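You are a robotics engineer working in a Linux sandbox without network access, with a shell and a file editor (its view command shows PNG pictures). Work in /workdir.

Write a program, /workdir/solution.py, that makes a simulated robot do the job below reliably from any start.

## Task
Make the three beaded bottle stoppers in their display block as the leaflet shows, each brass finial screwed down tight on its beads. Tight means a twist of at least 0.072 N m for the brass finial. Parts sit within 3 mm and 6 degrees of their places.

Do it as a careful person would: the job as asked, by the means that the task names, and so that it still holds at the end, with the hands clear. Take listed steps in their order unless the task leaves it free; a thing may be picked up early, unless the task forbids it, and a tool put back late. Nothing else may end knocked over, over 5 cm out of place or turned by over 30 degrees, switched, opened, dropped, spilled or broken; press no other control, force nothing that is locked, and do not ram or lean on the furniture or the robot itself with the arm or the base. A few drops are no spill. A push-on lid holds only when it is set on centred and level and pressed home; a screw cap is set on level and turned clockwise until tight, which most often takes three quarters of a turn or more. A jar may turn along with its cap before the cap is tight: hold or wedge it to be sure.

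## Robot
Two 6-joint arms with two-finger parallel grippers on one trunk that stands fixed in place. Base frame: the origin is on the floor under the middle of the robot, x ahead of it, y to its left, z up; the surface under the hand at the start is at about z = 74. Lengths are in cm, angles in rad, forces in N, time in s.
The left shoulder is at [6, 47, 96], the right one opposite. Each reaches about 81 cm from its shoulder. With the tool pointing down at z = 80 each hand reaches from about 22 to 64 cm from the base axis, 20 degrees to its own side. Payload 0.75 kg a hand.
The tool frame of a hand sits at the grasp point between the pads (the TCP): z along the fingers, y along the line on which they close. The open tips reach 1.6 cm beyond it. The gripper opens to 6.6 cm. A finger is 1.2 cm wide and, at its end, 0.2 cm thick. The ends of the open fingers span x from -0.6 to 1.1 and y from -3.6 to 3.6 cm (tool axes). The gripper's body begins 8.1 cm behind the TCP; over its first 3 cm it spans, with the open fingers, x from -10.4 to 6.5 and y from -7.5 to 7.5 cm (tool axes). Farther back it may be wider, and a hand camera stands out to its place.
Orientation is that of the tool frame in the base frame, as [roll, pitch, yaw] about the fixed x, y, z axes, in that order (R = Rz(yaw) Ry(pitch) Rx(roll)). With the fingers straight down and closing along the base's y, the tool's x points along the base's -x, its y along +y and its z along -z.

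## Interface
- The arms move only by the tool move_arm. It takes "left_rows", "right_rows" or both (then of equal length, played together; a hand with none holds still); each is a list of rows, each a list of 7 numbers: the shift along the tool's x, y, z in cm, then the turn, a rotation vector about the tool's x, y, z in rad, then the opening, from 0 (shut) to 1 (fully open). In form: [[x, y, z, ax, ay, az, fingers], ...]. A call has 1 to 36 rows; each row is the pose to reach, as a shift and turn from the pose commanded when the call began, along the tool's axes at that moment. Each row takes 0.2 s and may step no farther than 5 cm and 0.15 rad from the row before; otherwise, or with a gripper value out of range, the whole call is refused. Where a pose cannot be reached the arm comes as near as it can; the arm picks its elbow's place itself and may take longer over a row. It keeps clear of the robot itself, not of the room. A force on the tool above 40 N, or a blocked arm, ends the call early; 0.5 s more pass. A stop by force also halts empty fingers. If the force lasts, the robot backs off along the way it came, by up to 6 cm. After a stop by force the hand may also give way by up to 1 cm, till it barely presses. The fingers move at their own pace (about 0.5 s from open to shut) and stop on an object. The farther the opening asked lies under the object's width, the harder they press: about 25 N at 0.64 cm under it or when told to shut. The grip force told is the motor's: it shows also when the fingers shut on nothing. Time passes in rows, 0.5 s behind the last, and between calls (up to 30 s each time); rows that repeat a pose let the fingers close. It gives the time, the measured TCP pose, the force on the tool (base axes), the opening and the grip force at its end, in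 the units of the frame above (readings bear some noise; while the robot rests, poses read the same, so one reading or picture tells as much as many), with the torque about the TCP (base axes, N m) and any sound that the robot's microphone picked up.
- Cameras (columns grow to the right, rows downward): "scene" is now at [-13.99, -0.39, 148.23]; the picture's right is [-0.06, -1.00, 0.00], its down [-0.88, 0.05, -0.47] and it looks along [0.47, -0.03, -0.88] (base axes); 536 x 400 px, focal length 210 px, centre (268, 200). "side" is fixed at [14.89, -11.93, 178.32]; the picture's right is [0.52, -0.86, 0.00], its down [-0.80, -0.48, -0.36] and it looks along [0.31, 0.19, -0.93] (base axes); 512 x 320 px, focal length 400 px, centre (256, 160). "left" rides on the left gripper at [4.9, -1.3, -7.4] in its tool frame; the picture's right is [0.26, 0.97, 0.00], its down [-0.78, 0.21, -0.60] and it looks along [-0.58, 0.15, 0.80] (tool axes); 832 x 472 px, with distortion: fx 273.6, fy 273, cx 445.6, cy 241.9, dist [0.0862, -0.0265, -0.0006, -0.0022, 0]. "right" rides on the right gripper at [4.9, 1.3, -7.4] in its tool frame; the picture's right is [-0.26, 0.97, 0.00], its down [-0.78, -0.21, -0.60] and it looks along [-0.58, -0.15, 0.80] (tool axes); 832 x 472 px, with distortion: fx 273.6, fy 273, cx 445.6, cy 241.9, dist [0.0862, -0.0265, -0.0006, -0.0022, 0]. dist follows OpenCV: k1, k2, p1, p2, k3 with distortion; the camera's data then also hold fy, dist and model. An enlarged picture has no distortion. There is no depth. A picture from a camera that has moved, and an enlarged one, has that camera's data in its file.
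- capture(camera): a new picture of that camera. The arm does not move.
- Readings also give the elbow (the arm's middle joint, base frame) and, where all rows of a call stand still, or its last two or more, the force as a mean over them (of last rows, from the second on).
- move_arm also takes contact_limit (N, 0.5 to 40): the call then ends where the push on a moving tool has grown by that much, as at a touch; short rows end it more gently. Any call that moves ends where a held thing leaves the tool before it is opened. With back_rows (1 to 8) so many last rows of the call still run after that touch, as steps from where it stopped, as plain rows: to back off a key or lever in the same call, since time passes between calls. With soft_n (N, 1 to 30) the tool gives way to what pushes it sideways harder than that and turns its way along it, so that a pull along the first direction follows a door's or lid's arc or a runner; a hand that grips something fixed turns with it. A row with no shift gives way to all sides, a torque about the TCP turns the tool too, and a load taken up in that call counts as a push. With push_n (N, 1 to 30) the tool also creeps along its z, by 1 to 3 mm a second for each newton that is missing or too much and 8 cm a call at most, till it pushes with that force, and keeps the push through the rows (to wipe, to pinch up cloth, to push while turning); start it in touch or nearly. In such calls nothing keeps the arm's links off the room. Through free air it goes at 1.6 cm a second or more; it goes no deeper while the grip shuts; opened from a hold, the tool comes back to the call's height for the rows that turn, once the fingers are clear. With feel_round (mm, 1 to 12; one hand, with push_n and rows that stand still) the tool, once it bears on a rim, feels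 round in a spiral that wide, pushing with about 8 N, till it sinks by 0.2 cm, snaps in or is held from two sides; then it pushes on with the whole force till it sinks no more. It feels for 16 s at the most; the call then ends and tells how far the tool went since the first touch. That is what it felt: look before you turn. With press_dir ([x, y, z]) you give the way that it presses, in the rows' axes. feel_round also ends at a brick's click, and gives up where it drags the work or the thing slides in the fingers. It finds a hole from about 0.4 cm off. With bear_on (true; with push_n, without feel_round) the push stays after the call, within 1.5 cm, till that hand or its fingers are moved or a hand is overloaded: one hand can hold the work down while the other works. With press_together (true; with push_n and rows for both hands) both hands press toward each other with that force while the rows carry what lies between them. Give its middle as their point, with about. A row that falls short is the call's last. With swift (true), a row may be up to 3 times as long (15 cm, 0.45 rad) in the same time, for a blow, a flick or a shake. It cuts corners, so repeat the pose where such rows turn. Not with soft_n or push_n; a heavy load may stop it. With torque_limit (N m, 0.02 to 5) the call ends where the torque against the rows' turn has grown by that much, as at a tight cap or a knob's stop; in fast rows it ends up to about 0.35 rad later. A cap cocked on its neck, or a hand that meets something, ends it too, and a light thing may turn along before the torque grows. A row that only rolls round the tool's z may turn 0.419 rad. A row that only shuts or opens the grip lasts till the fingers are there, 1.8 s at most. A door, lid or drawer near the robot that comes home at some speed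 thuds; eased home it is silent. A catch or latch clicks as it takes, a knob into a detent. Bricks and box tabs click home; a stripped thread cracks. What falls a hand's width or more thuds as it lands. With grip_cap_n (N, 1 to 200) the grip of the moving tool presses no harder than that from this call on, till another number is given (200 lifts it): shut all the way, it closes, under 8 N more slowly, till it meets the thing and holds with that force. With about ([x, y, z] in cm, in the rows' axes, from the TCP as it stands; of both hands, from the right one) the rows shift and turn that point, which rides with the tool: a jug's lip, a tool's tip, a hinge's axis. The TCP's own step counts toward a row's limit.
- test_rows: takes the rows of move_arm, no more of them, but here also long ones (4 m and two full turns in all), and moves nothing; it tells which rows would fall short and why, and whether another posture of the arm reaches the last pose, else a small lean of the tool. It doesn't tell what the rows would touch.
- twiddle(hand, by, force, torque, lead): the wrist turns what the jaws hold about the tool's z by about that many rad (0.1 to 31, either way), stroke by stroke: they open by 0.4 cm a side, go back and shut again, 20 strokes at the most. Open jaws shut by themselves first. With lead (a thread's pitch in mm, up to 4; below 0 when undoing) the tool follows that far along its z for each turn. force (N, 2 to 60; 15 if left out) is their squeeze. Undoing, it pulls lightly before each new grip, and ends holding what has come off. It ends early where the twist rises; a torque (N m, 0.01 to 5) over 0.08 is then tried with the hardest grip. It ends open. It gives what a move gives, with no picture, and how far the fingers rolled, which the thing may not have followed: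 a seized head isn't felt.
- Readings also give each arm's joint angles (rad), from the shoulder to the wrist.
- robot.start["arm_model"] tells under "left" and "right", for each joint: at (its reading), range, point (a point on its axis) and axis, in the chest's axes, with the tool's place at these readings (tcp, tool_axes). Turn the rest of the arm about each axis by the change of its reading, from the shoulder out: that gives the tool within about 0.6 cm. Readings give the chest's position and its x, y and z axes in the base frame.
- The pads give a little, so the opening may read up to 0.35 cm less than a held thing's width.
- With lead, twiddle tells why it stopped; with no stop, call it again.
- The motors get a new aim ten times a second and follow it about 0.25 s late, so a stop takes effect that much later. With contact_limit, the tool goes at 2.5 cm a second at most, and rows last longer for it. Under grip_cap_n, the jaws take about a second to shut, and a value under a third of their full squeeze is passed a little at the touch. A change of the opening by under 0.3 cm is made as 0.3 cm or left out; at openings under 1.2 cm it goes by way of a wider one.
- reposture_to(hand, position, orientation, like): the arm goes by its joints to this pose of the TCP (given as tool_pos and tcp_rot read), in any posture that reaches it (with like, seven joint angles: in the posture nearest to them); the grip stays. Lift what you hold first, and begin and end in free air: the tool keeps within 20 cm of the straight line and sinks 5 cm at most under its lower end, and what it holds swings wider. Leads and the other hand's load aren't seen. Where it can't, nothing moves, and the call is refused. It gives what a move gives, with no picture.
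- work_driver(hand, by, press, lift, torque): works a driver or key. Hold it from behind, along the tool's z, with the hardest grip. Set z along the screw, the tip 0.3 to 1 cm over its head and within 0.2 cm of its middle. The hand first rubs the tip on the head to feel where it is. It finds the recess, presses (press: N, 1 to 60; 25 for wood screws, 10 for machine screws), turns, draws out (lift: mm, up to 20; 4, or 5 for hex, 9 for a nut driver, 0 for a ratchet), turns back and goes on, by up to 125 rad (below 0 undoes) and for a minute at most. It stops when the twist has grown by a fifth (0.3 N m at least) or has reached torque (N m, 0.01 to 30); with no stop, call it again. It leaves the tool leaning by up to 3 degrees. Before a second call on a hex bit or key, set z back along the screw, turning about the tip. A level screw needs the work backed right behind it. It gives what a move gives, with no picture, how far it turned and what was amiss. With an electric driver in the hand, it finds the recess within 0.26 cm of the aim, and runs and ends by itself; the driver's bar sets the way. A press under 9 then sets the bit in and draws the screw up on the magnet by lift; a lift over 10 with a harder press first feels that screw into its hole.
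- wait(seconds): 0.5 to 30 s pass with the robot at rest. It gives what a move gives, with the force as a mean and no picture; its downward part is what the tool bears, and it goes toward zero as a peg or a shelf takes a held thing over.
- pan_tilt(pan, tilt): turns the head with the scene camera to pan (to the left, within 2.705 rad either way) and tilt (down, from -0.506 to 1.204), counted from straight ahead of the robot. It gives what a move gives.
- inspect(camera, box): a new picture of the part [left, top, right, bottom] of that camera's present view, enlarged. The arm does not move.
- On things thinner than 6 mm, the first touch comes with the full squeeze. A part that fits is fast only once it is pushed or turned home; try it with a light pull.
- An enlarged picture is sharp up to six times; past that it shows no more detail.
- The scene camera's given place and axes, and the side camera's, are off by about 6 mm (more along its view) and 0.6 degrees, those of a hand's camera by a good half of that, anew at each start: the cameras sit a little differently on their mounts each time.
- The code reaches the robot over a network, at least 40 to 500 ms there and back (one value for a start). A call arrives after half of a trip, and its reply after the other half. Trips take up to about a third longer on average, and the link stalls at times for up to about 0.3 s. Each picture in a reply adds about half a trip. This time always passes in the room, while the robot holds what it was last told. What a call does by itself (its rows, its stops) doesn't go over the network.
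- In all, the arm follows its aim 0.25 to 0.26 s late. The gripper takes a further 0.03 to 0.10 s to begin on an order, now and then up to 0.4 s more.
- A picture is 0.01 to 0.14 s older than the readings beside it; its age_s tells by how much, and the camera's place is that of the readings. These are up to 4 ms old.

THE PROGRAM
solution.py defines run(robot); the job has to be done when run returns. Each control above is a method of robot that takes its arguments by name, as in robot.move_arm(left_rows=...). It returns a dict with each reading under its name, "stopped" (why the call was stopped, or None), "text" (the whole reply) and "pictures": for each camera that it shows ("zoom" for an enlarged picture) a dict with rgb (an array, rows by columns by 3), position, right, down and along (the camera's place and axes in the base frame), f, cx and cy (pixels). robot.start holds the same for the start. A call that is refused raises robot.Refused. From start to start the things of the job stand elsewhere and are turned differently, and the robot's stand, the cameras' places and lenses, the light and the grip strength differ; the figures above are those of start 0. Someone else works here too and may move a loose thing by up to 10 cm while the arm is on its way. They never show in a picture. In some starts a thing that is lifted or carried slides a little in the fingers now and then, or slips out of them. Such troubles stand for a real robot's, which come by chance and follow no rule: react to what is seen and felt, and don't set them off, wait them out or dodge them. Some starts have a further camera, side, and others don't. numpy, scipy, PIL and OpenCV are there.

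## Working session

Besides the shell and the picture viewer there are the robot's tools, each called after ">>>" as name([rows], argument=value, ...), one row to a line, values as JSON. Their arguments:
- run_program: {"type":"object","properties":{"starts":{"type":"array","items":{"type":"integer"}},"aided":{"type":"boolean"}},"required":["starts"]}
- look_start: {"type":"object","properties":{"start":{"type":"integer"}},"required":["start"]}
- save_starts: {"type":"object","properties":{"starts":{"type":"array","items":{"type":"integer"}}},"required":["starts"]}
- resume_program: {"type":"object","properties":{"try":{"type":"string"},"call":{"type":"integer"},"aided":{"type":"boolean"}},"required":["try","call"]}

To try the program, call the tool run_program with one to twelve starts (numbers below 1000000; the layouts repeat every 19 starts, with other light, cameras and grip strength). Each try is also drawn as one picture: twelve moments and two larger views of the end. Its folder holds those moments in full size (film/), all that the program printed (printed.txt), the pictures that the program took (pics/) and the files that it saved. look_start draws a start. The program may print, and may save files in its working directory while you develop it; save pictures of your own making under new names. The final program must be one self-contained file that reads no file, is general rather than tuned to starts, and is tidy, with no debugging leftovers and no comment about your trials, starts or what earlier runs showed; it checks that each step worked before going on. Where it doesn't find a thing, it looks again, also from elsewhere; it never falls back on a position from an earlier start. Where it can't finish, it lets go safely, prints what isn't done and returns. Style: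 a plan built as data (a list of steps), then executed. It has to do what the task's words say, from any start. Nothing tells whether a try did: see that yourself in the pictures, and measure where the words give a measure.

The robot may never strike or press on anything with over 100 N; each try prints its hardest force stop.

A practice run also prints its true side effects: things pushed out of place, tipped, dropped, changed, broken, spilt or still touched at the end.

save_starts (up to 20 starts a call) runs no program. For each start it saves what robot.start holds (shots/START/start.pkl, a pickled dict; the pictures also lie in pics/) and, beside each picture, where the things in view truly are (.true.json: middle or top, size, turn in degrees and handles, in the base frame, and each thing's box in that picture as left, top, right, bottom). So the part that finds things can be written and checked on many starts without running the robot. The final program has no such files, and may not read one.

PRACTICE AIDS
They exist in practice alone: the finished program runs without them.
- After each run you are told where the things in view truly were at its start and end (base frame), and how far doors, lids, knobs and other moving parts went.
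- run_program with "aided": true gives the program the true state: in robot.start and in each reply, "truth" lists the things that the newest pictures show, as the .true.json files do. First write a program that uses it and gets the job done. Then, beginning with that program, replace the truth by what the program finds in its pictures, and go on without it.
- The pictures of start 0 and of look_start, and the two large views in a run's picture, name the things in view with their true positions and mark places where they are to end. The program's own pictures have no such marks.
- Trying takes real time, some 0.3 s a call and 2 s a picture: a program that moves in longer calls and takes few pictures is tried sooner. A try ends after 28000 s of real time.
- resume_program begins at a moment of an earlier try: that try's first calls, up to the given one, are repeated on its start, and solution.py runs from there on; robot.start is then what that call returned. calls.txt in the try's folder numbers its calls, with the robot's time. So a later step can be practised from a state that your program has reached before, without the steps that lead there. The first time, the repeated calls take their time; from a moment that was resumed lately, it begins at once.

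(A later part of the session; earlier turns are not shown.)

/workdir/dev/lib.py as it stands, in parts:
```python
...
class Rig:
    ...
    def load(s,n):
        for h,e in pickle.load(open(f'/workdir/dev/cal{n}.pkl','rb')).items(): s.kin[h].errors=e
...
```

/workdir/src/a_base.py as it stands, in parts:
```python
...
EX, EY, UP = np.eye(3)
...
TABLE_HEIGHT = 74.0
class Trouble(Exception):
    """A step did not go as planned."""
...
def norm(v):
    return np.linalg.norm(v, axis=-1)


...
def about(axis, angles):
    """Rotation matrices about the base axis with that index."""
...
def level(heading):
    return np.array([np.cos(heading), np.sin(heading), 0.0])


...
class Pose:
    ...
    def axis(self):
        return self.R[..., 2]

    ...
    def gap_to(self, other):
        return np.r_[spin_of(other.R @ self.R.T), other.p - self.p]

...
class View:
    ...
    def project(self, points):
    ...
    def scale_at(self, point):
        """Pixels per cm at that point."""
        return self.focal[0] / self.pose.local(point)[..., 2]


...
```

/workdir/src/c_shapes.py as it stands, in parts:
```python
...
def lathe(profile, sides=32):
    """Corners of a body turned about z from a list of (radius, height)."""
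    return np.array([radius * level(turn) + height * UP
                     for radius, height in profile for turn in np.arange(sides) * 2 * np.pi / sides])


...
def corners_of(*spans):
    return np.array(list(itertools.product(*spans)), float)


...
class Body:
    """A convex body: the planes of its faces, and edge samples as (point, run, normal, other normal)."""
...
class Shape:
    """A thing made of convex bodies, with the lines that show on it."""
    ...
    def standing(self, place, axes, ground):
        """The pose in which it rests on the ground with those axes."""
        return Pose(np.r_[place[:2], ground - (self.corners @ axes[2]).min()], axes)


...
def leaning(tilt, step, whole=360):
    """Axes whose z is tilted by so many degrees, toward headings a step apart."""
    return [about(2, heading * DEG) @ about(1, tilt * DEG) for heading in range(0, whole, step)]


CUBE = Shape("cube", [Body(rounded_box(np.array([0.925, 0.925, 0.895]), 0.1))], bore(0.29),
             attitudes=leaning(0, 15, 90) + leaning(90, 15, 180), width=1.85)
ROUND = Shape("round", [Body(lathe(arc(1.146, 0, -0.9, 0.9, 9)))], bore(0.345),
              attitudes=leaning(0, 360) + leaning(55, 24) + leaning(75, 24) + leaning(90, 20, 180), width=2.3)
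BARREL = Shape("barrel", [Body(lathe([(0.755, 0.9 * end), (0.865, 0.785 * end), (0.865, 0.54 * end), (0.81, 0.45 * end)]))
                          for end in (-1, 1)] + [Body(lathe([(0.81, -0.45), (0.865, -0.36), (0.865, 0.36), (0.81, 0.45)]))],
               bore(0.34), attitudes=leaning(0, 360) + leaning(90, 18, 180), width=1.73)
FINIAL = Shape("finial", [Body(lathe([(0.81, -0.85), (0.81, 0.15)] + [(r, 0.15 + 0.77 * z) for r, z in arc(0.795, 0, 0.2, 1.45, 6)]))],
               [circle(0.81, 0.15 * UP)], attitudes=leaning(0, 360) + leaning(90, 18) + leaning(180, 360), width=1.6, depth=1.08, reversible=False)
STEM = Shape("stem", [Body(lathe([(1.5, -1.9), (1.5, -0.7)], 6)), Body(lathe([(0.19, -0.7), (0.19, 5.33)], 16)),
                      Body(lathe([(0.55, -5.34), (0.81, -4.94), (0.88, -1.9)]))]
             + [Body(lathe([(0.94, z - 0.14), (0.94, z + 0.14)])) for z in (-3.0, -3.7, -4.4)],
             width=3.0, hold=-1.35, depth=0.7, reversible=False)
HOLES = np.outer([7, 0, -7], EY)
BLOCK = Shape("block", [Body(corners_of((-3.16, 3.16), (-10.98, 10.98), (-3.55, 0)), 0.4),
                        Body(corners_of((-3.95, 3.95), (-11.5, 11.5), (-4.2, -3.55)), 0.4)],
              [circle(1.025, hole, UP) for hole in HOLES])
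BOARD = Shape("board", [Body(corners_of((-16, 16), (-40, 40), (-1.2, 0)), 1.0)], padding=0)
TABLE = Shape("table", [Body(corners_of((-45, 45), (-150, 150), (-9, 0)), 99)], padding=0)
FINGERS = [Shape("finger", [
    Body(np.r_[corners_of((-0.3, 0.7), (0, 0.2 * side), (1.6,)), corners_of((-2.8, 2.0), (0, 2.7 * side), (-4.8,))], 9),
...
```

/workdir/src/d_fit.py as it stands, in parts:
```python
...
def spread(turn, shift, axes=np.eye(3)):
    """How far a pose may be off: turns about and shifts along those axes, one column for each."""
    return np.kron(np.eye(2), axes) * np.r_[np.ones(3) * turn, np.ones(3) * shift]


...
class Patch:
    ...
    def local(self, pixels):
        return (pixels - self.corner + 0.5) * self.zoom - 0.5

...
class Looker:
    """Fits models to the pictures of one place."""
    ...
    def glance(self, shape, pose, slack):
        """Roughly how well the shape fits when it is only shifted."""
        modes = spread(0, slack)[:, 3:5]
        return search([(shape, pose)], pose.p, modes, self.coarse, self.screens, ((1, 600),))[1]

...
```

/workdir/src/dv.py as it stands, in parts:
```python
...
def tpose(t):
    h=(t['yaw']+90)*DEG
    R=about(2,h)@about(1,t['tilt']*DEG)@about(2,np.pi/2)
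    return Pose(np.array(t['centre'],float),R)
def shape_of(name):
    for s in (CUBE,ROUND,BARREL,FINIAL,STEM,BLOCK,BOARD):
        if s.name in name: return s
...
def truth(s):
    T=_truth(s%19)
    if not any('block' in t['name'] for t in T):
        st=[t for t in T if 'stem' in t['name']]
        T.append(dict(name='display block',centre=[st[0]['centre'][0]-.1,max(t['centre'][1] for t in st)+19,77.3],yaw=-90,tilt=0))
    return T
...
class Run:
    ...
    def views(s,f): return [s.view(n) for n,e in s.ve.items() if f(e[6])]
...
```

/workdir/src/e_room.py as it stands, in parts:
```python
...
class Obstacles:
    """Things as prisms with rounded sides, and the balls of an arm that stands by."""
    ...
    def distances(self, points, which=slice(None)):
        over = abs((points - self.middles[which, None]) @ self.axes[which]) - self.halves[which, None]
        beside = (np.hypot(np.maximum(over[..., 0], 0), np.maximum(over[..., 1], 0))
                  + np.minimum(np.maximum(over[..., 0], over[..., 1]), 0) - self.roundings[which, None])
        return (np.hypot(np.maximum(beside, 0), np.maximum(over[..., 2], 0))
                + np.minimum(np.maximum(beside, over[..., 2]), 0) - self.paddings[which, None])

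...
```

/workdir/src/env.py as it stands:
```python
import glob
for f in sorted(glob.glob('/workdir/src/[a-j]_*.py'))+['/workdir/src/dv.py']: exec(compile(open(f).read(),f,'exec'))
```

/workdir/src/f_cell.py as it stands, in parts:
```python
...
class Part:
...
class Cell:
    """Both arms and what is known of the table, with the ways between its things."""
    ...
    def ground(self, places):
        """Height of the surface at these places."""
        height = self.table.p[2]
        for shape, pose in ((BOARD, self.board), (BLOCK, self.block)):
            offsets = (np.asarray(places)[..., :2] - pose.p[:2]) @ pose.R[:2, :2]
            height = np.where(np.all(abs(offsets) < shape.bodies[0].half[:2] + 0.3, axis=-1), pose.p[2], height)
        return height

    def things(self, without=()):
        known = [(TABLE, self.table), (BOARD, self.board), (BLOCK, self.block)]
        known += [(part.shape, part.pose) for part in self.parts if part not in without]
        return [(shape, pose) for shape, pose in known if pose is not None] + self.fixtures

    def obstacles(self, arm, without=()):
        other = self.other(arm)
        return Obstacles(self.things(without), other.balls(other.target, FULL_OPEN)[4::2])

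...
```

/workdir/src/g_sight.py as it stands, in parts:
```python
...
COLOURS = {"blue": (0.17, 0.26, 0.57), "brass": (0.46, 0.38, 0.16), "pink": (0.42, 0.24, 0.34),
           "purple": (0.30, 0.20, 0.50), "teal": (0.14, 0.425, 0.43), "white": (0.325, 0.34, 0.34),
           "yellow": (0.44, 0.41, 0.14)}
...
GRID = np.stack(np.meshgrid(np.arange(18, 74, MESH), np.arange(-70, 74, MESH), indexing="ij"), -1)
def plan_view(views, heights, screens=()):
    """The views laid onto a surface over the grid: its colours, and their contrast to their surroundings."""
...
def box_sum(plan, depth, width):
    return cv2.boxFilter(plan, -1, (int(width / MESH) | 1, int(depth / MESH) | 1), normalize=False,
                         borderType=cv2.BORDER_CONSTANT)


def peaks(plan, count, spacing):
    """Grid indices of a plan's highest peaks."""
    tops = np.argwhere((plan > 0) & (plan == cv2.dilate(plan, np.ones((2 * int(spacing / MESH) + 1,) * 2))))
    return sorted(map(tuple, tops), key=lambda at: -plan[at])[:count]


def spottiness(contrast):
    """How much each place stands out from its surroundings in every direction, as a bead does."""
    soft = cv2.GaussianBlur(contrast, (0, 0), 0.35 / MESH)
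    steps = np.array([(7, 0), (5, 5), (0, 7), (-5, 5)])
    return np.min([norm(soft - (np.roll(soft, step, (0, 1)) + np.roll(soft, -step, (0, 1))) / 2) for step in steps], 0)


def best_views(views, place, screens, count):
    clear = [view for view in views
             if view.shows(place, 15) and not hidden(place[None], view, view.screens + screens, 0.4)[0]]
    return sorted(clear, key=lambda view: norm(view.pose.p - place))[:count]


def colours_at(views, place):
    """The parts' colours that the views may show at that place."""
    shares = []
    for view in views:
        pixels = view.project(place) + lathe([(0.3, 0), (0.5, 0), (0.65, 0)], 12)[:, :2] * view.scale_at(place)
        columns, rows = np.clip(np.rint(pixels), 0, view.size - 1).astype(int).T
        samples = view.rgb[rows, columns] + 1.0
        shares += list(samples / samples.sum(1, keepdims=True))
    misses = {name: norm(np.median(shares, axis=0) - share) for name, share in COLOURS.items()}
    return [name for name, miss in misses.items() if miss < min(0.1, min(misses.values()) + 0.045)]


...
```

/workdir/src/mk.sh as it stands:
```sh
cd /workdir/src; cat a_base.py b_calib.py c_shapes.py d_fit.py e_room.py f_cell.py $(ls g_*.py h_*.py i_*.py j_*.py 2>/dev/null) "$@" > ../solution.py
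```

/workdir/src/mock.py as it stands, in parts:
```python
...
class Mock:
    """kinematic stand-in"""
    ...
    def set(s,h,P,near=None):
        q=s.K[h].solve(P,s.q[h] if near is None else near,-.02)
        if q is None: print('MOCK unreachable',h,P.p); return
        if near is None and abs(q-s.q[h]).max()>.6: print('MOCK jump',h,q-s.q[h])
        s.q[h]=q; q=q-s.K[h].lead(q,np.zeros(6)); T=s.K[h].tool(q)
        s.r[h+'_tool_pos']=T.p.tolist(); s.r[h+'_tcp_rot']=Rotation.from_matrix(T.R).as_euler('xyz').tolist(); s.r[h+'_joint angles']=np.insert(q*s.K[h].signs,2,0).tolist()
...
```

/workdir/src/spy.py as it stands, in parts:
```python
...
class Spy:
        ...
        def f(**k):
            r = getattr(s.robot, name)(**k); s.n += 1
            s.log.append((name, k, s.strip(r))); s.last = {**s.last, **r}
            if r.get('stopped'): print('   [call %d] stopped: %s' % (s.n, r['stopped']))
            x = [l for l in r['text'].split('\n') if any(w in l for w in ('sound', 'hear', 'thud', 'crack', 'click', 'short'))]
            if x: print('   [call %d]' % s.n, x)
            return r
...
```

View /workdir/pics/a.png

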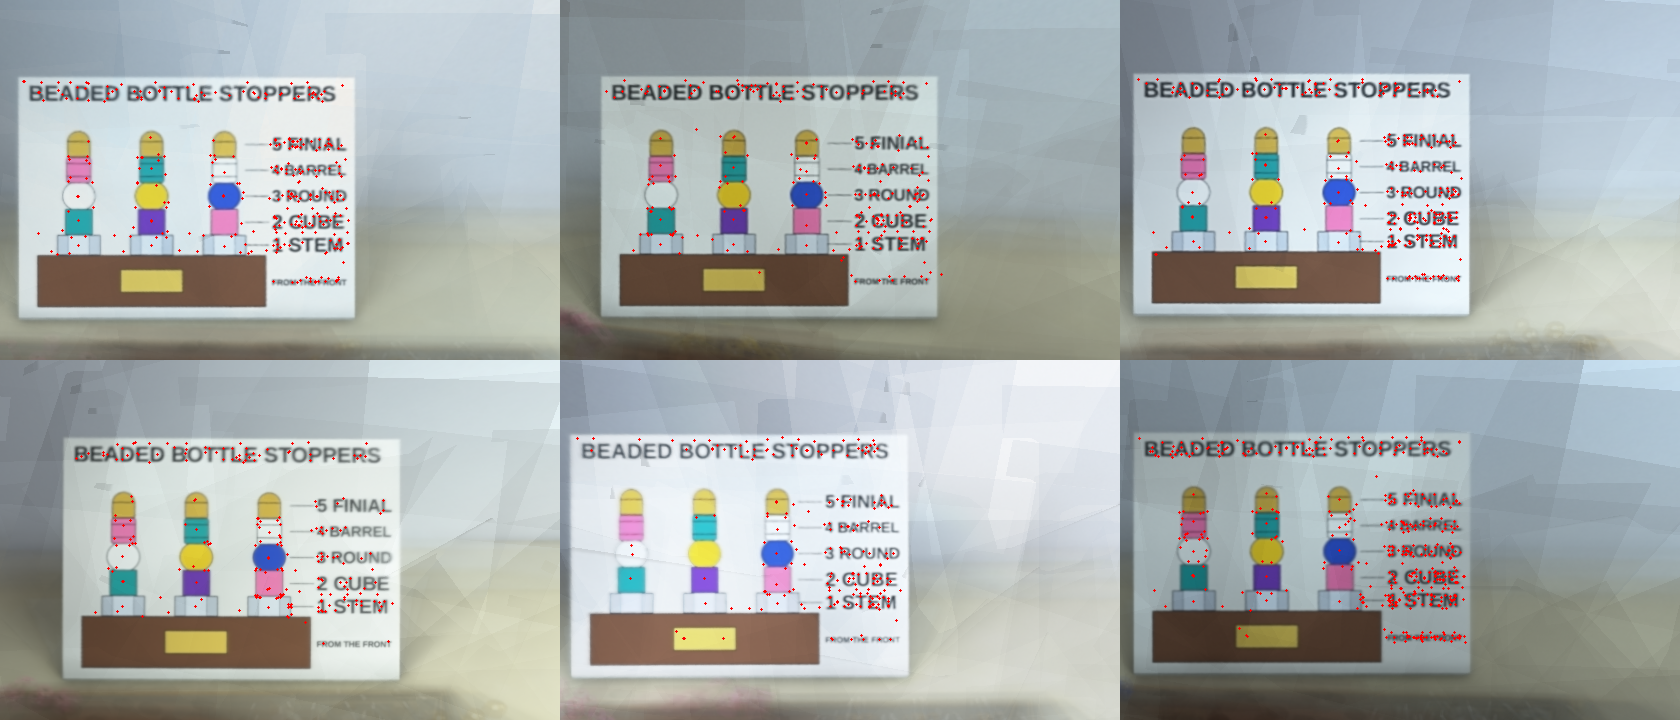

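View /workdir/pics/b.png

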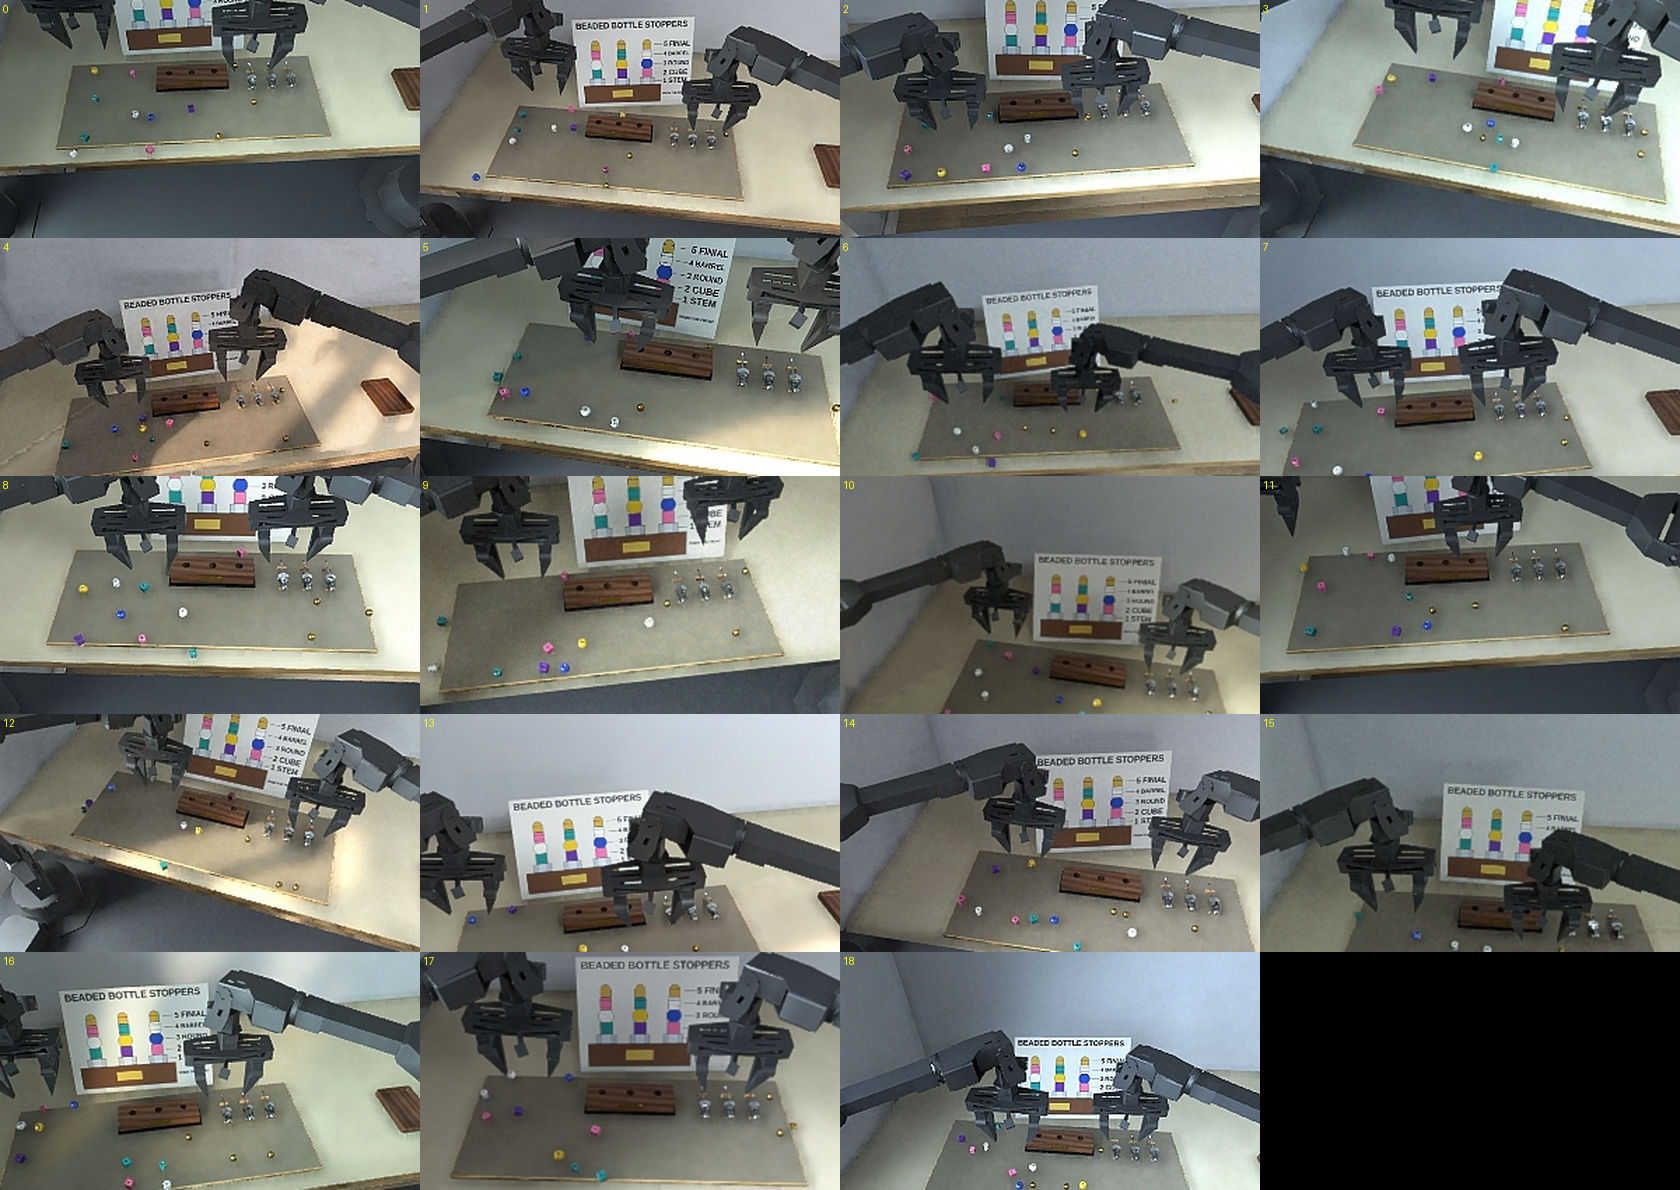

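```bash
cd /workdir/src; python3 - <<'E'
s=open('c_shapes.py').read()
s=s.replace('''FINGERS = [''','''LEAFLET = Shape("leaflet", [Body(corners_of((0, 0.2), (-21, 21), (0.25, 30.25)), 1.0)], padding=0.4)
REST = Shape("rest", [Body(corners_of((0, 1.3), (-1.2, 1.2), (-4.6, 3.2)), 9)], padding=0)
FINGERS = [''')
s=s.replace("width=3.0, hold=-1.35, depth=0.7, reversible=False)","attitudes=[axes @ about(2, np.pi / 2 + np.pi / 6 - np.pi / 6) for axes in leaning(87, 12)], width=3.0, hold=-1.35, depth=0.7, reversible=False)")
s=s.replace("attitudes=[axes @ about(2, np.pi / 2 + np.pi / 6 - np.pi / 6) for axes in leaning(87, 12)]","attitudes=leaning(88, 12)")
open('c_shapes.py','w').write(s)
s=open('g_sight.py').read()
s=s[:s.index('def colours_at')]+'''def colour_misses(views, place):
    """How far the colour that the views show at a place lies from each of the parts' colours."""
    shares = []
    for view in views:
        pixels = view.project(place) + lathe([(0.3, 0), (0.5, 0), (0.65, 0)], 12)[:, :2] * view.scale_at(place)
        columns, rows = np.clip(np.rint(pixels), 0, view.size - 1).astype(int).T
        samples = view.rgb[rows, columns] + 1.0
        shares += list(samples / samples.sum(1, keepdims=True))
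    return {name: norm(np.median(shares, axis=0) - share) for name, share in COLOURS.items()}


def colours_at(views, place):
    misses = colour_misses(views, place)
    return [name for name, miss in misses.items() if miss < min(0.1, min(misses.values()) + 0.045)]


def recognise(looker, shape, guesses, slack):
    """Score and pose of the best fit of a resting shape, from the likeliest of the guesses."""
    fits = []
    for guess in sorted(guesses, key=lambda guess: -looker.glance(shape, guess, slack))[:4]:
        tilt = 0.1 if shape in (ROUND, STEM) and guess.axis[2] < 0.9 else 0.03
        fit = looker.fit([(shape, guess)], guess.p, spread([tilt, tilt, 0.15], [slack, slack, 0.15]))
        fits.append((fit.score, fit.motion @ guess))
    return max(fits, key=lambda fit: fit[0])


def find_large(views, shape, guesses, modes):
    """The pose of the block, the board or the leaflet that fits best."""
    fits = [(0, None)]
    for guess in guesses:
        middle = guess.place(shape.bodies[0].middle)
        looker = Looker(best_views(views, middle, [], 8), middle, shape.radius, grains=(0.4, 0.1))
        fit = looker.fit([(shape, guess)], middle, modes)
        fits.append((fit.score, fit.motion @ guess))
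    score, pose = max(fits, key=lambda fit: fit[0])
    note(shape.name, [round(s, 2) for s, p in fits])  #DEV
    if score < 0.35:
        raise Trouble(f"the {shape.name} is not to be seen")
    return pose


def find_block(views):
    colours, _ = plan_view(views, TABLE_HEIGHT + 5.4)
    wood = np.clip(np.log((colours[..., 0] + 5) / (colours[..., 1] + 5)), 0, 0.3)
    tops = peaks(2 * box_sum(wood, 6.3, 22) - box_sum(wood, 10, 26), 3, 5)
    guesses = [Pose(np.r_[GRID[at], TABLE_HEIGHT + 5.4]) for at in tops]
    return find_large(views, BLOCK, guesses, spread([0, 0, 0.05], [1.2, 0.8, 0.3]))


def find_board(views, height):
    _, contrast = plan_view(views, height)
    rim = np.clip(contrast[..., 0] - contrast[..., 2], 0, 0.1)
    tops = peaks(box_sum(rim, 32.5, 80.5) - box_sum(rim, 30.5, 78.5), 2, 5)
    return find_large(views, BOARD, [Pose(np.r_[GRID[at], height]) for at in tops], spread([0, 0, 0.02], [0.8, 0.8, 0]))


def find_leaflet(views, points, block, table):
    """The leaflet is the plane of features that rises behind the block."""
    points = points[(points[:, 2] > table + 4) & (abs(points[:, 0] - block.p[0] - 26) < 19)]
    terms, kept = np.c_[np.ones(len(points)), points[:, 1], points[:, 2] - table], np.ones(len(points), bool)
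    for tolerance in (8, 4, 2, 1, 0.5):
        foot, skew, slope = plane = np.linalg.lstsq(terms[kept], points[kept, 0], rcond=None)[0]
        kept = abs(terms @ plane - points[:, 0]) < tolerance
    if kept.sum() < 20:
        raise Trouble("the leaflet is not to be seen")
    card = Pose(np.array([foot, 0, table]), about(2, -np.arctan(skew)) @ about(1, np.arctan(slope / np.hypot(1, skew))))
    middle = np.percentile(card.local(points[kept])[:, 1], [1, 99]).mean()
    return find_large(views, LEAFLET, [card @ Pose(middle * EY)], spread(0, [0.1, 2.0, 0.3], card.R))


def read_leaflet(views, leaflet, parts):
    """For each hole, the beads that the leaflet draws in it, from the bottom up."""
    rows = []
    for shape, height in ((CUBE, 12.25), (ROUND, 15.5), (BARREL, 18.9)):
        beads = [part for part in parts if part.shape is shape]
        spots = leaflet.place([(0, y, height) for y in (13.55, 4.45, -4.7)])
        misses = [colour_misses(best_views(views, spot, [], 9), spot) for spot in spots]
        note(shape.name, [{k: round(m[k], 2) for k in [b.colour for b in beads]} for m in misses])  #DEV
        rows.append([beads[k] for k in linear_sum_assignment([[m[b.colour] for b in beads] for m in misses])[1]])
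    return list(zip(*rows))


def free_ground(cell):
    """Where on the grid an unseen part could lie: within reach of the board, and where nothing known stands."""
    spots = np.dstack([GRID, cell.ground(GRID) + 0.9])
    free = np.all(abs(cell.board.local(spots)[..., :2] - [4, 0]) < [24.5, 54], axis=-1)
    free[free] = Obstacles(cell.things(), []).distances(spots[free]).min(0) > 0.3
    return free & np.all([norm(spots - hole) > 1.8 for hole in cell.block.place(HOLES)], axis=0)


def find_stems(cell, views, contrast):
    """Give the stems of unknown place the places of long, busy patches that fit their shape."""
    missing = [part for part in cell.parts if part.shape is STEM and part.pose is None]
    if not missing:
        return
    busy = np.minimum(norm(contrast), 0.5) * free_ground(cell)
    offsets = GRID[:49, :49] - GRID[24, 24]
    bars = [np.all(abs(offsets @ about(2, turn)[:2, :2]) < [4.5, 1.0], axis=-1) for turn in np.arange(12) * np.pi / 12]
    sums = np.array([cv2.filter2D(busy, -1, bar / bar.sum()) for bar in bars])
    for at in peaks(sums.max(0), len(missing) + 5, 2.5):
        place, screens = np.r_[GRID[at], cell.ground(GRID[at]) + 1.35], cell.screens()
        looker = Looker(best_views(views, place, screens, 5), place, 7, screens, grains=(0.2, 0.07))
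        along = level(sums[:, at[0], at[1]].argmax() * np.pi / 12)
        guesses = [Pose(place + axes[:, 2] * ahead, axes) for axes in STEM.attitudes
                   if abs(axes[:, 2] @ along) > 0.95 for ahead in (0, 1.5)]
        score, pose = recognise(looker, STEM, guesses, 0.6)
        note("stem?", place, round(score, 2), pose.p, pose.axis)  #DEV
        if score > 0.3:
            missing.pop().pose = pose
        if not missing:
            break


def find_small(cell, views, contrast):
    """Give the beads and finials of unknown place the places of spots that fit their colour and shape."""
    missing = [part for part in cell.parts if part.shape is not STEM and part.pose is None]
    kinds, screens = {(part.shape, part.colour) for part in cell.parts if part.shape is not STEM}, cell.screens()
    sightings = []
    for at in peaks(spottiness(contrast) * free_ground(cell), 2 * len(missing) + 6 if missing else 0, 1.5):
        place = np.r_[GRID[at], cell.ground(GRID[at]) + 0.9]
        near = best_views(views, place, screens, 4)
        colours = colours_at(near, place) if near else []
        if not any(part.colour in colours for part in missing):
            continue
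        looker, grounds = Looker(near, place, 2.4, screens), set(cell.ground(place + lathe([(1, 0)], 4)))
        fits = {shape: recognise(looker, shape, [shape.standing(place, axes, ground) for ground in grounds
                                                 for axes in shape.attitudes], 0.5)
                for shape in {shape for shape, colour in kinds if colour in colours}}
        shape = max(fits, key=lambda shape: fits[shape][0])
        note("spot?", place, colours, {s.name: round(f[0], 2) for s, f in fits.items()}, fits[shape][1].p, fits[shape][1].axis)  #DEV
        sightings.append((*fits[shape], shape, colours_at(near, fits[shape][1].p)))
        if sum(sighting[0] > 0.45 for sighting in sightings) >= len(missing) + 99:
            break
    for score, pose, shape, colours in sorted(sightings, key=lambda sighting: -sighting[0]):
        takers = [part for part in missing if part.pose is None and part.shape is shape and part.colour in colours]
        if takers and score > 0.25 and all(part.pose is None or norm(part.pose.p - pose.p) > 1.2 for part in cell.parts):
            takers[0].pose = pose


def find_parts(cell, views):
    _, contrast = plan_view(views, cell.ground(GRID) + 0.9, [(BLOCK, cell.block)])
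    find_stems(cell, views, contrast)
    find_small(cell, views, contrast)
def note(*a): print(*a)  #DEV
'''
open('g_sight.py','w').write(s)
s=open('f_cell.py').read()
s=s.replace('''    def obstacles(''','''    def screens(self, without=()):
        """The things that can hide a part from a camera."""
        return [(shape, pose) for shape, pose in self.things(without) if shape not in (TABLE, BOARD, LEAFLET, REST)]

    def obstacles(''')
open('f_cell.py','w').write(s)
E
cat > t9.py <<'E'
exec(open('/workdir/src/env.py').read())
from mock import Mock
def kit():
    return [Part(STEM,'steel') for _ in range(3)]+[Part(FINIAL,'brass') for _ in range(3)]+[Part(s,c) for s,cs in ((CUBE,'teal purple pink'),(ROUND,'white yellow blue'),(BARREL,'pink teal white')) for c in cs.split()]
for n in sorted(os.listdir('/workdir/runs')):
    if not n.startswith('022') or (len(sys.argv)>1 and n[-2:] not in sys.argv[1:]): continue
    r=Run(n); V=r.views(lambda t:t=='survey'); t=time.time(); print('==',n)
    cell=Cell(Mock(r.seed,globals()),kit())
    cell.block=find_block(V); cell.board=find_board(V,cell.block.p[2]-4.2); cell.table=Pose(cell.board.p-1.2*UP)
    L=find_leaflet(V,pickle.load(open(f'/workdir/dev/pts{r.seed}.pkl','rb')),cell.block,cell.table.p[2]); cell.fixtures=[(LEAFLET,L)]
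    print([[str(p) for p in h] for h in read_leaflet(V,L,cell.parts)],time.time()-t, L.p, cell.block.gap_to(cell.board))
    find_parts(cell,V); print(time.time()-t)
    for p in cell.parts:
        if p.pose is None: print('MISSING',p); continue
        x=min([x for x in truth(r.seed) if shape_of(x['name']) is p.shape and (p.colour in x['name'] or p.shape is STEM)],key=lambda x:norm(x['centre']-p.pose.p))
        a=np.degrees(np.arccos(min(1,abs(tpose(x).axis@p.pose.axis))))
        if norm(x['centre']-p.pose.p)>.7 or a>8: print('OFF',p,p.pose.p-x['centre'],round(a))
E
python3 t9.py 19 20
```

```text
== 022_start19
block [0, np.float64(0.75), np.float64(0.25), np.float64(0.24)]
board [0, np.float64(0.62), np.float64(0.31)]
leaflet [0, np.float64(0.84)]
cube [{'teal': np.float64(0.03), 'purple': np.float64(0.31), 'pink': np.float64(0.38)}, {'teal': np.float64(0.3), 'purple': np.float64(0.03), 'pink': np.float64(0.24)}, {'teal': np.float64(0.34), 'purple': np.float64(0.18), 'pink': np.float64(0.02)}]
round [{'white': np.float64(0.02), 'yellow': np.float64(0.23), 'blue': np.float64(0.3)}, {'white': np.float64(0.28), 'yellow': np.float64(0.04), 'blue': np.float64(0.57)}, {'white': np.float64(0.34), 'yellow': np.float64(0.59), 'blue': np.float64(0.06)}]
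barrel [{'pink': np.float64(0.01), 'teal': np.float64(0.34), 'white': np.float64(0.13)}, {'pink': np.float64(0.38), 'teal': np.float64(0.04), 'white': np.float64(0.26)}, {'pink': np.float64(0.14), 'teal': np.float64(0.23), 'white': np.float64(0.0)}]
[['teal cube', 'white round', 'pink barrel'], ['purple cube', 'yellow round', 'teal barrel'], ['pink cube', 'blue round', 'white barrel']] 9.322896718978882 [66.    3.17 74.14] [ 0.    0.    0.   -6.75  0.35 -4.2 ]
stem? [73.75 23.   75.13] 0.1 [71.77 24.06 75.26] [-0.99  0.05  0.1 ]
stem? [38.75 15.5  76.33] 0.14 [39.72 17.45 76.57] [0.43 0.9  0.12]
stem? [ 51.25 -32.    76.33] 0.54 [ 51.65 -30.58  76.27] [ 1.   -0.    0.01]
stem? [ 50.75 -19.25  76.33] 0.6 [ 51.66 -18.2   76.32] [ 1.   -0.01  0.01]
stem? [ 48.75 -28.75  76.33] 0.17 [ 48.98 -28.26  76.37] [0.17 0.98 0.1 ]
stem? [30.5  33.25 76.33] 0.2 [29.22 32.95 76.23] [-0.95  0.29  0.14]
stem? [ 48.5  -22.25  76.33] 0.18 [ 48.67 -21.65  76.37] [0.08 0.99 0.13]
stem? [ 54.25 -12.5   76.33] 0.2 [ 53.66 -12.15  76.45] [-0.88  0.4   0.24]
spot? [39.25 18.75 75.88] ['white'] {'barrel': np.float64(0.28), 'round': np.float64(0.64)} [39.37 18.33 75.95] [ 0.04 -0.03  1.  ]
spot? [57.75 32.5  75.88] ['brass', 'yellow'] {'finial': np.float64(0.39), 'round': np.float64(0.55)} [57.72 32.39 75.91] [0.02 0.02 1.  ]
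spot? [ 56.   -14.    75.88] ['brass', 'yellow'] {'finial': np.float64(0.62), 'round': np.float64(0.4)} [ 57.01 -13.76  75.95] [-0.01 -0.    1.  ]
spot? [32.25 32.5  75.88] ['teal'] {'barrel': np.float64(0.36), 'cube': np.float64(0.79)} [32.17 32.35 75.88] [ 0.01 -0.01  1.  ]
spot? [38.25 13.5  75.88] ['blue'] {'round': np.float64(0.61)} [38.06 13.63 75.93] [ 0.01 -0.01  1.  ]
spot? [ 51.5  -24.5   75.88] ['white'] {'barrel': np.float64(0.37), 'round': np.float64(0.36)} [ 49.49 -24.23  75.88] [ 1.    0.01 -0.04]
spot? [46.25 30.75 75.88] ['teal'] {'barrel': np.float64(0.49), 'cube': np.float64(0.28)} [46.03 30.85 75.85] [-0.05  0.02  1.  ]
spot? [ 49.25 -19.5   75.88] ['white'] {'barrel': np.float64(0.16), 'round': np.float64(0.33)} [ 49.21 -18.16  76.11] [-0.04  0.93  0.36]
spot? [ 49.   -25.5   75.88] ['white'] {'barrel': np.float64(0.39), 'round': np.float64(0.38)} [ 48.14 -24.32  76.21] [ 0.99  0.16 -0.01]
spot? [48.75 12.   80.08] ['white'] {'barrel': np.float64(0.22), 'round': np.float64(0.5)} [49.77 11.2  75.84] [ 0.83 -0.    0.56]
spot? [30.75 -6.25 75.88] ['brass', 'yellow'] {'finial': np.float64(0.65), 'round': np.float64(0.39)} [30.26 -6.05 76.  ] [0.01 0.04 1.  ]
spot? [ 49.   -32.    75.88] ['white'] {'barrel': np.float64(0.16), 'round': np.float64(0.31)} [ 47.7  -30.52  76.2 ] [ 0.78 -0.23  0.58]
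spot? [ 41.   -18.    75.88] ['brass', 'yellow'] {'finial': np.float64(0.59), 'round': np.float64(0.35)} [ 41.65 -17.85  76.03] [-0.03 -0.02  1.  ]
spot? [40.75  1.75 75.88] ['purple'] {'cube': np.float64(0.64)} [40.32  1.64 75.98] [0.02 0.02 1.  ]
spot? [55.5  20.   75.88] ['pink'] {'barrel': np.float64(0.67), 'cube': np.float64(0.34)} [55.53 19.88 75.92] [ 0.01 -0.01  1.  ]
spot? [27.5  35.5  74.68] ['white'] {'barrel': np.float64(0.64), 'round': np.float64(0.44)} [27.72 35.44 74.65] [-0.71  0.71  0.02]
spot? [28.25 14.25 74.68] ['pink'] {'barrel': np.float64(0.35), 'cube': np.float64(0.63)} [27.56 13.76 74.73] [0.76 0.65 0.01]
spot? [25.   30.25 74.68] ['white'] {'barrel': np.float64(0.17), 'round': np.float64(0.22)} [24.27 30.67 74.66] [-0.99  0.02  0.1 ]
spot? [ 24.5  -30.5   74.68] ['white'] {'barrel': np.float64(0.2), 'round': np.float64(0.19)} [ 23.74 -29.93  74.26] [1.   0.06 0.02]
spot? [53.5  12.   80.08] ['white'] {'barrel': np.float64(0.23), 'round': np.float64(0.38)} [54.51 11.22 75.98] [0.7  0.3  0.65]
spot? [25.   23.25 74.68] ['white'] {'barrel': np.float64(0.18), 'round': np.float64(0.18)} [24.17 23.28 74.65] [-0.91  0.42  0.01]
spot? [68.5  -5.75 74.68] ['white'] {'barrel': np.float64(0.21), 'round': np.float64(0.26)} [68.27 -5.31 75.55] [ 0.68 -0.01  0.73]
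spot? [53.75 -9.   80.08] ['white'] {'barrel': np.float64(0.13), 'round': np.float64(0.16)} [54.48 -8.55 80.57] [0.81 0.01 0.58]
69.00870060920715
MISSING steel stem
== 022_start20
block [0, np.float64(0.75), np.float64(0.22), np.float64(0.11)]
board [0, np.float64(0.42), np.float64(0.17)]
leaflet [0, np.float64(0.87)]
cube [{'teal': np.float64(0.05), 'purple': np.float64(0.32), 'pink': np.float64(0.39)}, {'teal': np.float64(0.3), 'purple': np.float64(0.02), 'pink': np.float64(0.22)}, {'teal': np.float64(0.37), 'purple': np.float64(0.22), 'pink': np.float64(0.03)}]
round [{'white': np.float64(0.01), 'yellow': np.float64(0.25), 'blue': np.float64(0.28)}, {'white': np.float64(0.3), 'yellow': np.float64(0.06), 'blue': np.float64(0.59)}, {'white': np.float64(0.33), 'yellow': np.float64(0.57), 'blue': np.float64(0.05)}]
barrel [{'pink': np.float64(0.01), 'teal': np.float64(0.35), 'white': np.float64(0.14)}, {'pink': np.float64(0.39), 'teal': np.float64(0.04), 'white': np.float64(0.26)}, {'pink': np.float64(0.14), 'teal': np.float64(0.23), 'white': np.float64(0.01)}]
[['teal cube', 'white round', 'pink barrel'], ['purple cube', 'yellow round', 'teal barrel'], ['pink cube', 'blue round', 'white barrel']] 8.697185516357422 [66.12  7.55 74.23] [ 0.    0.   -0.02 -6.4  -0.26 -4.2 ]
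stem? [71.5  27.25 75.21] 0.1 [70.36 26.83 75.4 ] [-0.99 -0.11 -0.09]
stem? [51.25 -6.25 76.41] 0.59 [51.9  -7.54 76.51] [1.   0.01 0.01]
stem? [ 50.75 -19.25  76.41] 0.58 [ 52.05 -19.94  76.41] [1.   0.01 0.01]
stem? [57.   49.5  76.41] 0.17 [57.06 49.27 76.36] [ 0.74  0.67 -0.01]
stem? [ 51.5  -12.75  76.41] 0.63 [ 51.93 -13.72  76.46] [ 1.    0.01 -0.  ]
spot? [42.25 46.5  75.96] ['white'] {'barrel': np.float64(0.33), 'round': np.float64(0.65)} [42.68 46.71 76.03] [0.02 0.02 1.  ]
spot? [28.   53.5  74.76] ['blue'] {'round': np.float64(0.53)} [28.09 53.56 74.92] [-0.59 -0.61  0.53]
spot? [50.   34.   75.96] ['white'] {'barrel': np.float64(0.43), 'round': np.float64(0.5)} [50.02 34.26 75.89] [-0.18  0.98  0.07]
spot? [30.25 12.75 75.96] ['white'] {'barrel': np.float64(0.32), 'round': np.float64(0.32)} [29.66 12.44 75.72] [-0.79  0.62  0.01]
spot? [48.   47.   75.96] ['teal'] {'barrel': np.float64(0.5), 'cube': np.float64(0.28)} [47.97 46.93 76.02] [-0.02  0.01  1.  ]
spot? [49.25 -6.25 75.96] ['white'] {'barrel': np.float64(0.21), 'round': np.float64(0.42)} [47.97 -6.86 76.23] [-0.94 -0.14  0.31]
spot? [ 53.25 -25.5   75.96] ['brass', 'yellow'] {'finial': np.float64(0.73), 'round': np.float64(0.42)} [ 54.13 -25.45  75.53] [ 0.07 -0.02 -1.  ]
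spot? [41.5   7.   75.96] ['brass', 'yellow'] {'finial': np.float64(0.65), 'round': np.float64(0.41)} [41.2   6.54 76.12] [ 0.01 -0.    1.  ]
spot? [55.25 47.75 75.96] ['teal'] {'barrel': np.float64(0.28), 'cube': np.float64(0.64)} [55.05 47.48 76.  ] [ 0.01 -0.02  1.  ]
spot? [51.5  29.   75.96] ['white'] {'barrel': np.float64(0.28), 'round': np.float64(0.4)} [50.81 27.64 76.26] [-0.15  0.99  0.07]
spot? [64.25 28.75 74.76] ['white'] {'barrel': np.float64(0.24), 'round': np.float64(0.29)} [63.98 27.46 75.04] [ 0.02  0.99 -0.1 ]
spot? [59.5  12.75 75.96] ['white'] {'barrel': np.float64(0.35), 'round': np.float64(0.59)} [58.75 11.18 76.01] [0.01 0.   1.  ]
spot? [34.75 13.25 75.96] ['pink'] {'barrel': np.float64(0.61), 'cube': np.float64(0.3)} [34.84 13.4  76.07] [ 0.02 -0.01  1.  ]
spot? [59.25 31.75 75.96] ['pink', 'white'] {'barrel': np.float64(0.27), 'round': np.float64(0.37), 'cube': np.float64(0.53)} [59.98 30.71 75.89] [ 0.03 -0.04  1.  ]
spot? [ 24.75 -30.25  74.76] ['white'] {'barrel': np.float64(0.19), 'round': np.float64(0.27)} [ 24.4  -30.25  74.77] [ 0.99  0.13 -0.06]
spot? [ 53.5  -12.75  75.96] ['white'] {'barrel': np.float64(0.22), 'round': np.float64(0.23)} [ 53.74 -12.72  76.05] [ 0.17 -0.93  0.32]
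spot? [ 49.25 -18.5   75.96] ['white'] {'barrel': np.float64(0.29), 'round': np.float64(0.45)} [ 48.78 -20.01  75.85] [ 0. -0.  1.]
spot? [ 49.25 -12.25  75.96] ['white'] {'barrel': np.float64(0.22), 'round': np.float64(0.32)} [ 48.56 -13.16  75.98] [ 0.9   0.43 -0.01]
spot? [54.75 -0.75 75.96] ['white'] {'barrel': np.float64(0.27), 'round': np.float64(0.31)} [54.3   0.67 75.96] [0.08 0.98 0.19]
spot? [62.25 33.25 74.76] ['white'] {'barrel': np.float64(0.23), 'round': np.float64(0.31)} [61.96 33.23 74.74] [ 0.76 -0.1   0.65]
spot? [53.5  -6.5  75.96] ['white'] {'barrel': np.float64(0.24), 'round': np.float64(0.3)} [55.08 -6.71 76.09] [0.99 0.02 0.17]
spot? [ 30.25 -27.25  75.96] ['white'] {'barrel': np.float64(0.22), 'round': np.float64(0.23)} [ 30.54 -27.05  75.92] [-0.01 -0.9   0.43]
75.32337474822998
OFF brass finial [ 0.03  0.45 -0.57] 4
MISSING brass finial
OFF teal cube [-0.55  0.48 -0.1 ] 1
MISSING purple cube
OFF blue round [-0.51  0.26 -0.18] 68
MISSING white barrel
```

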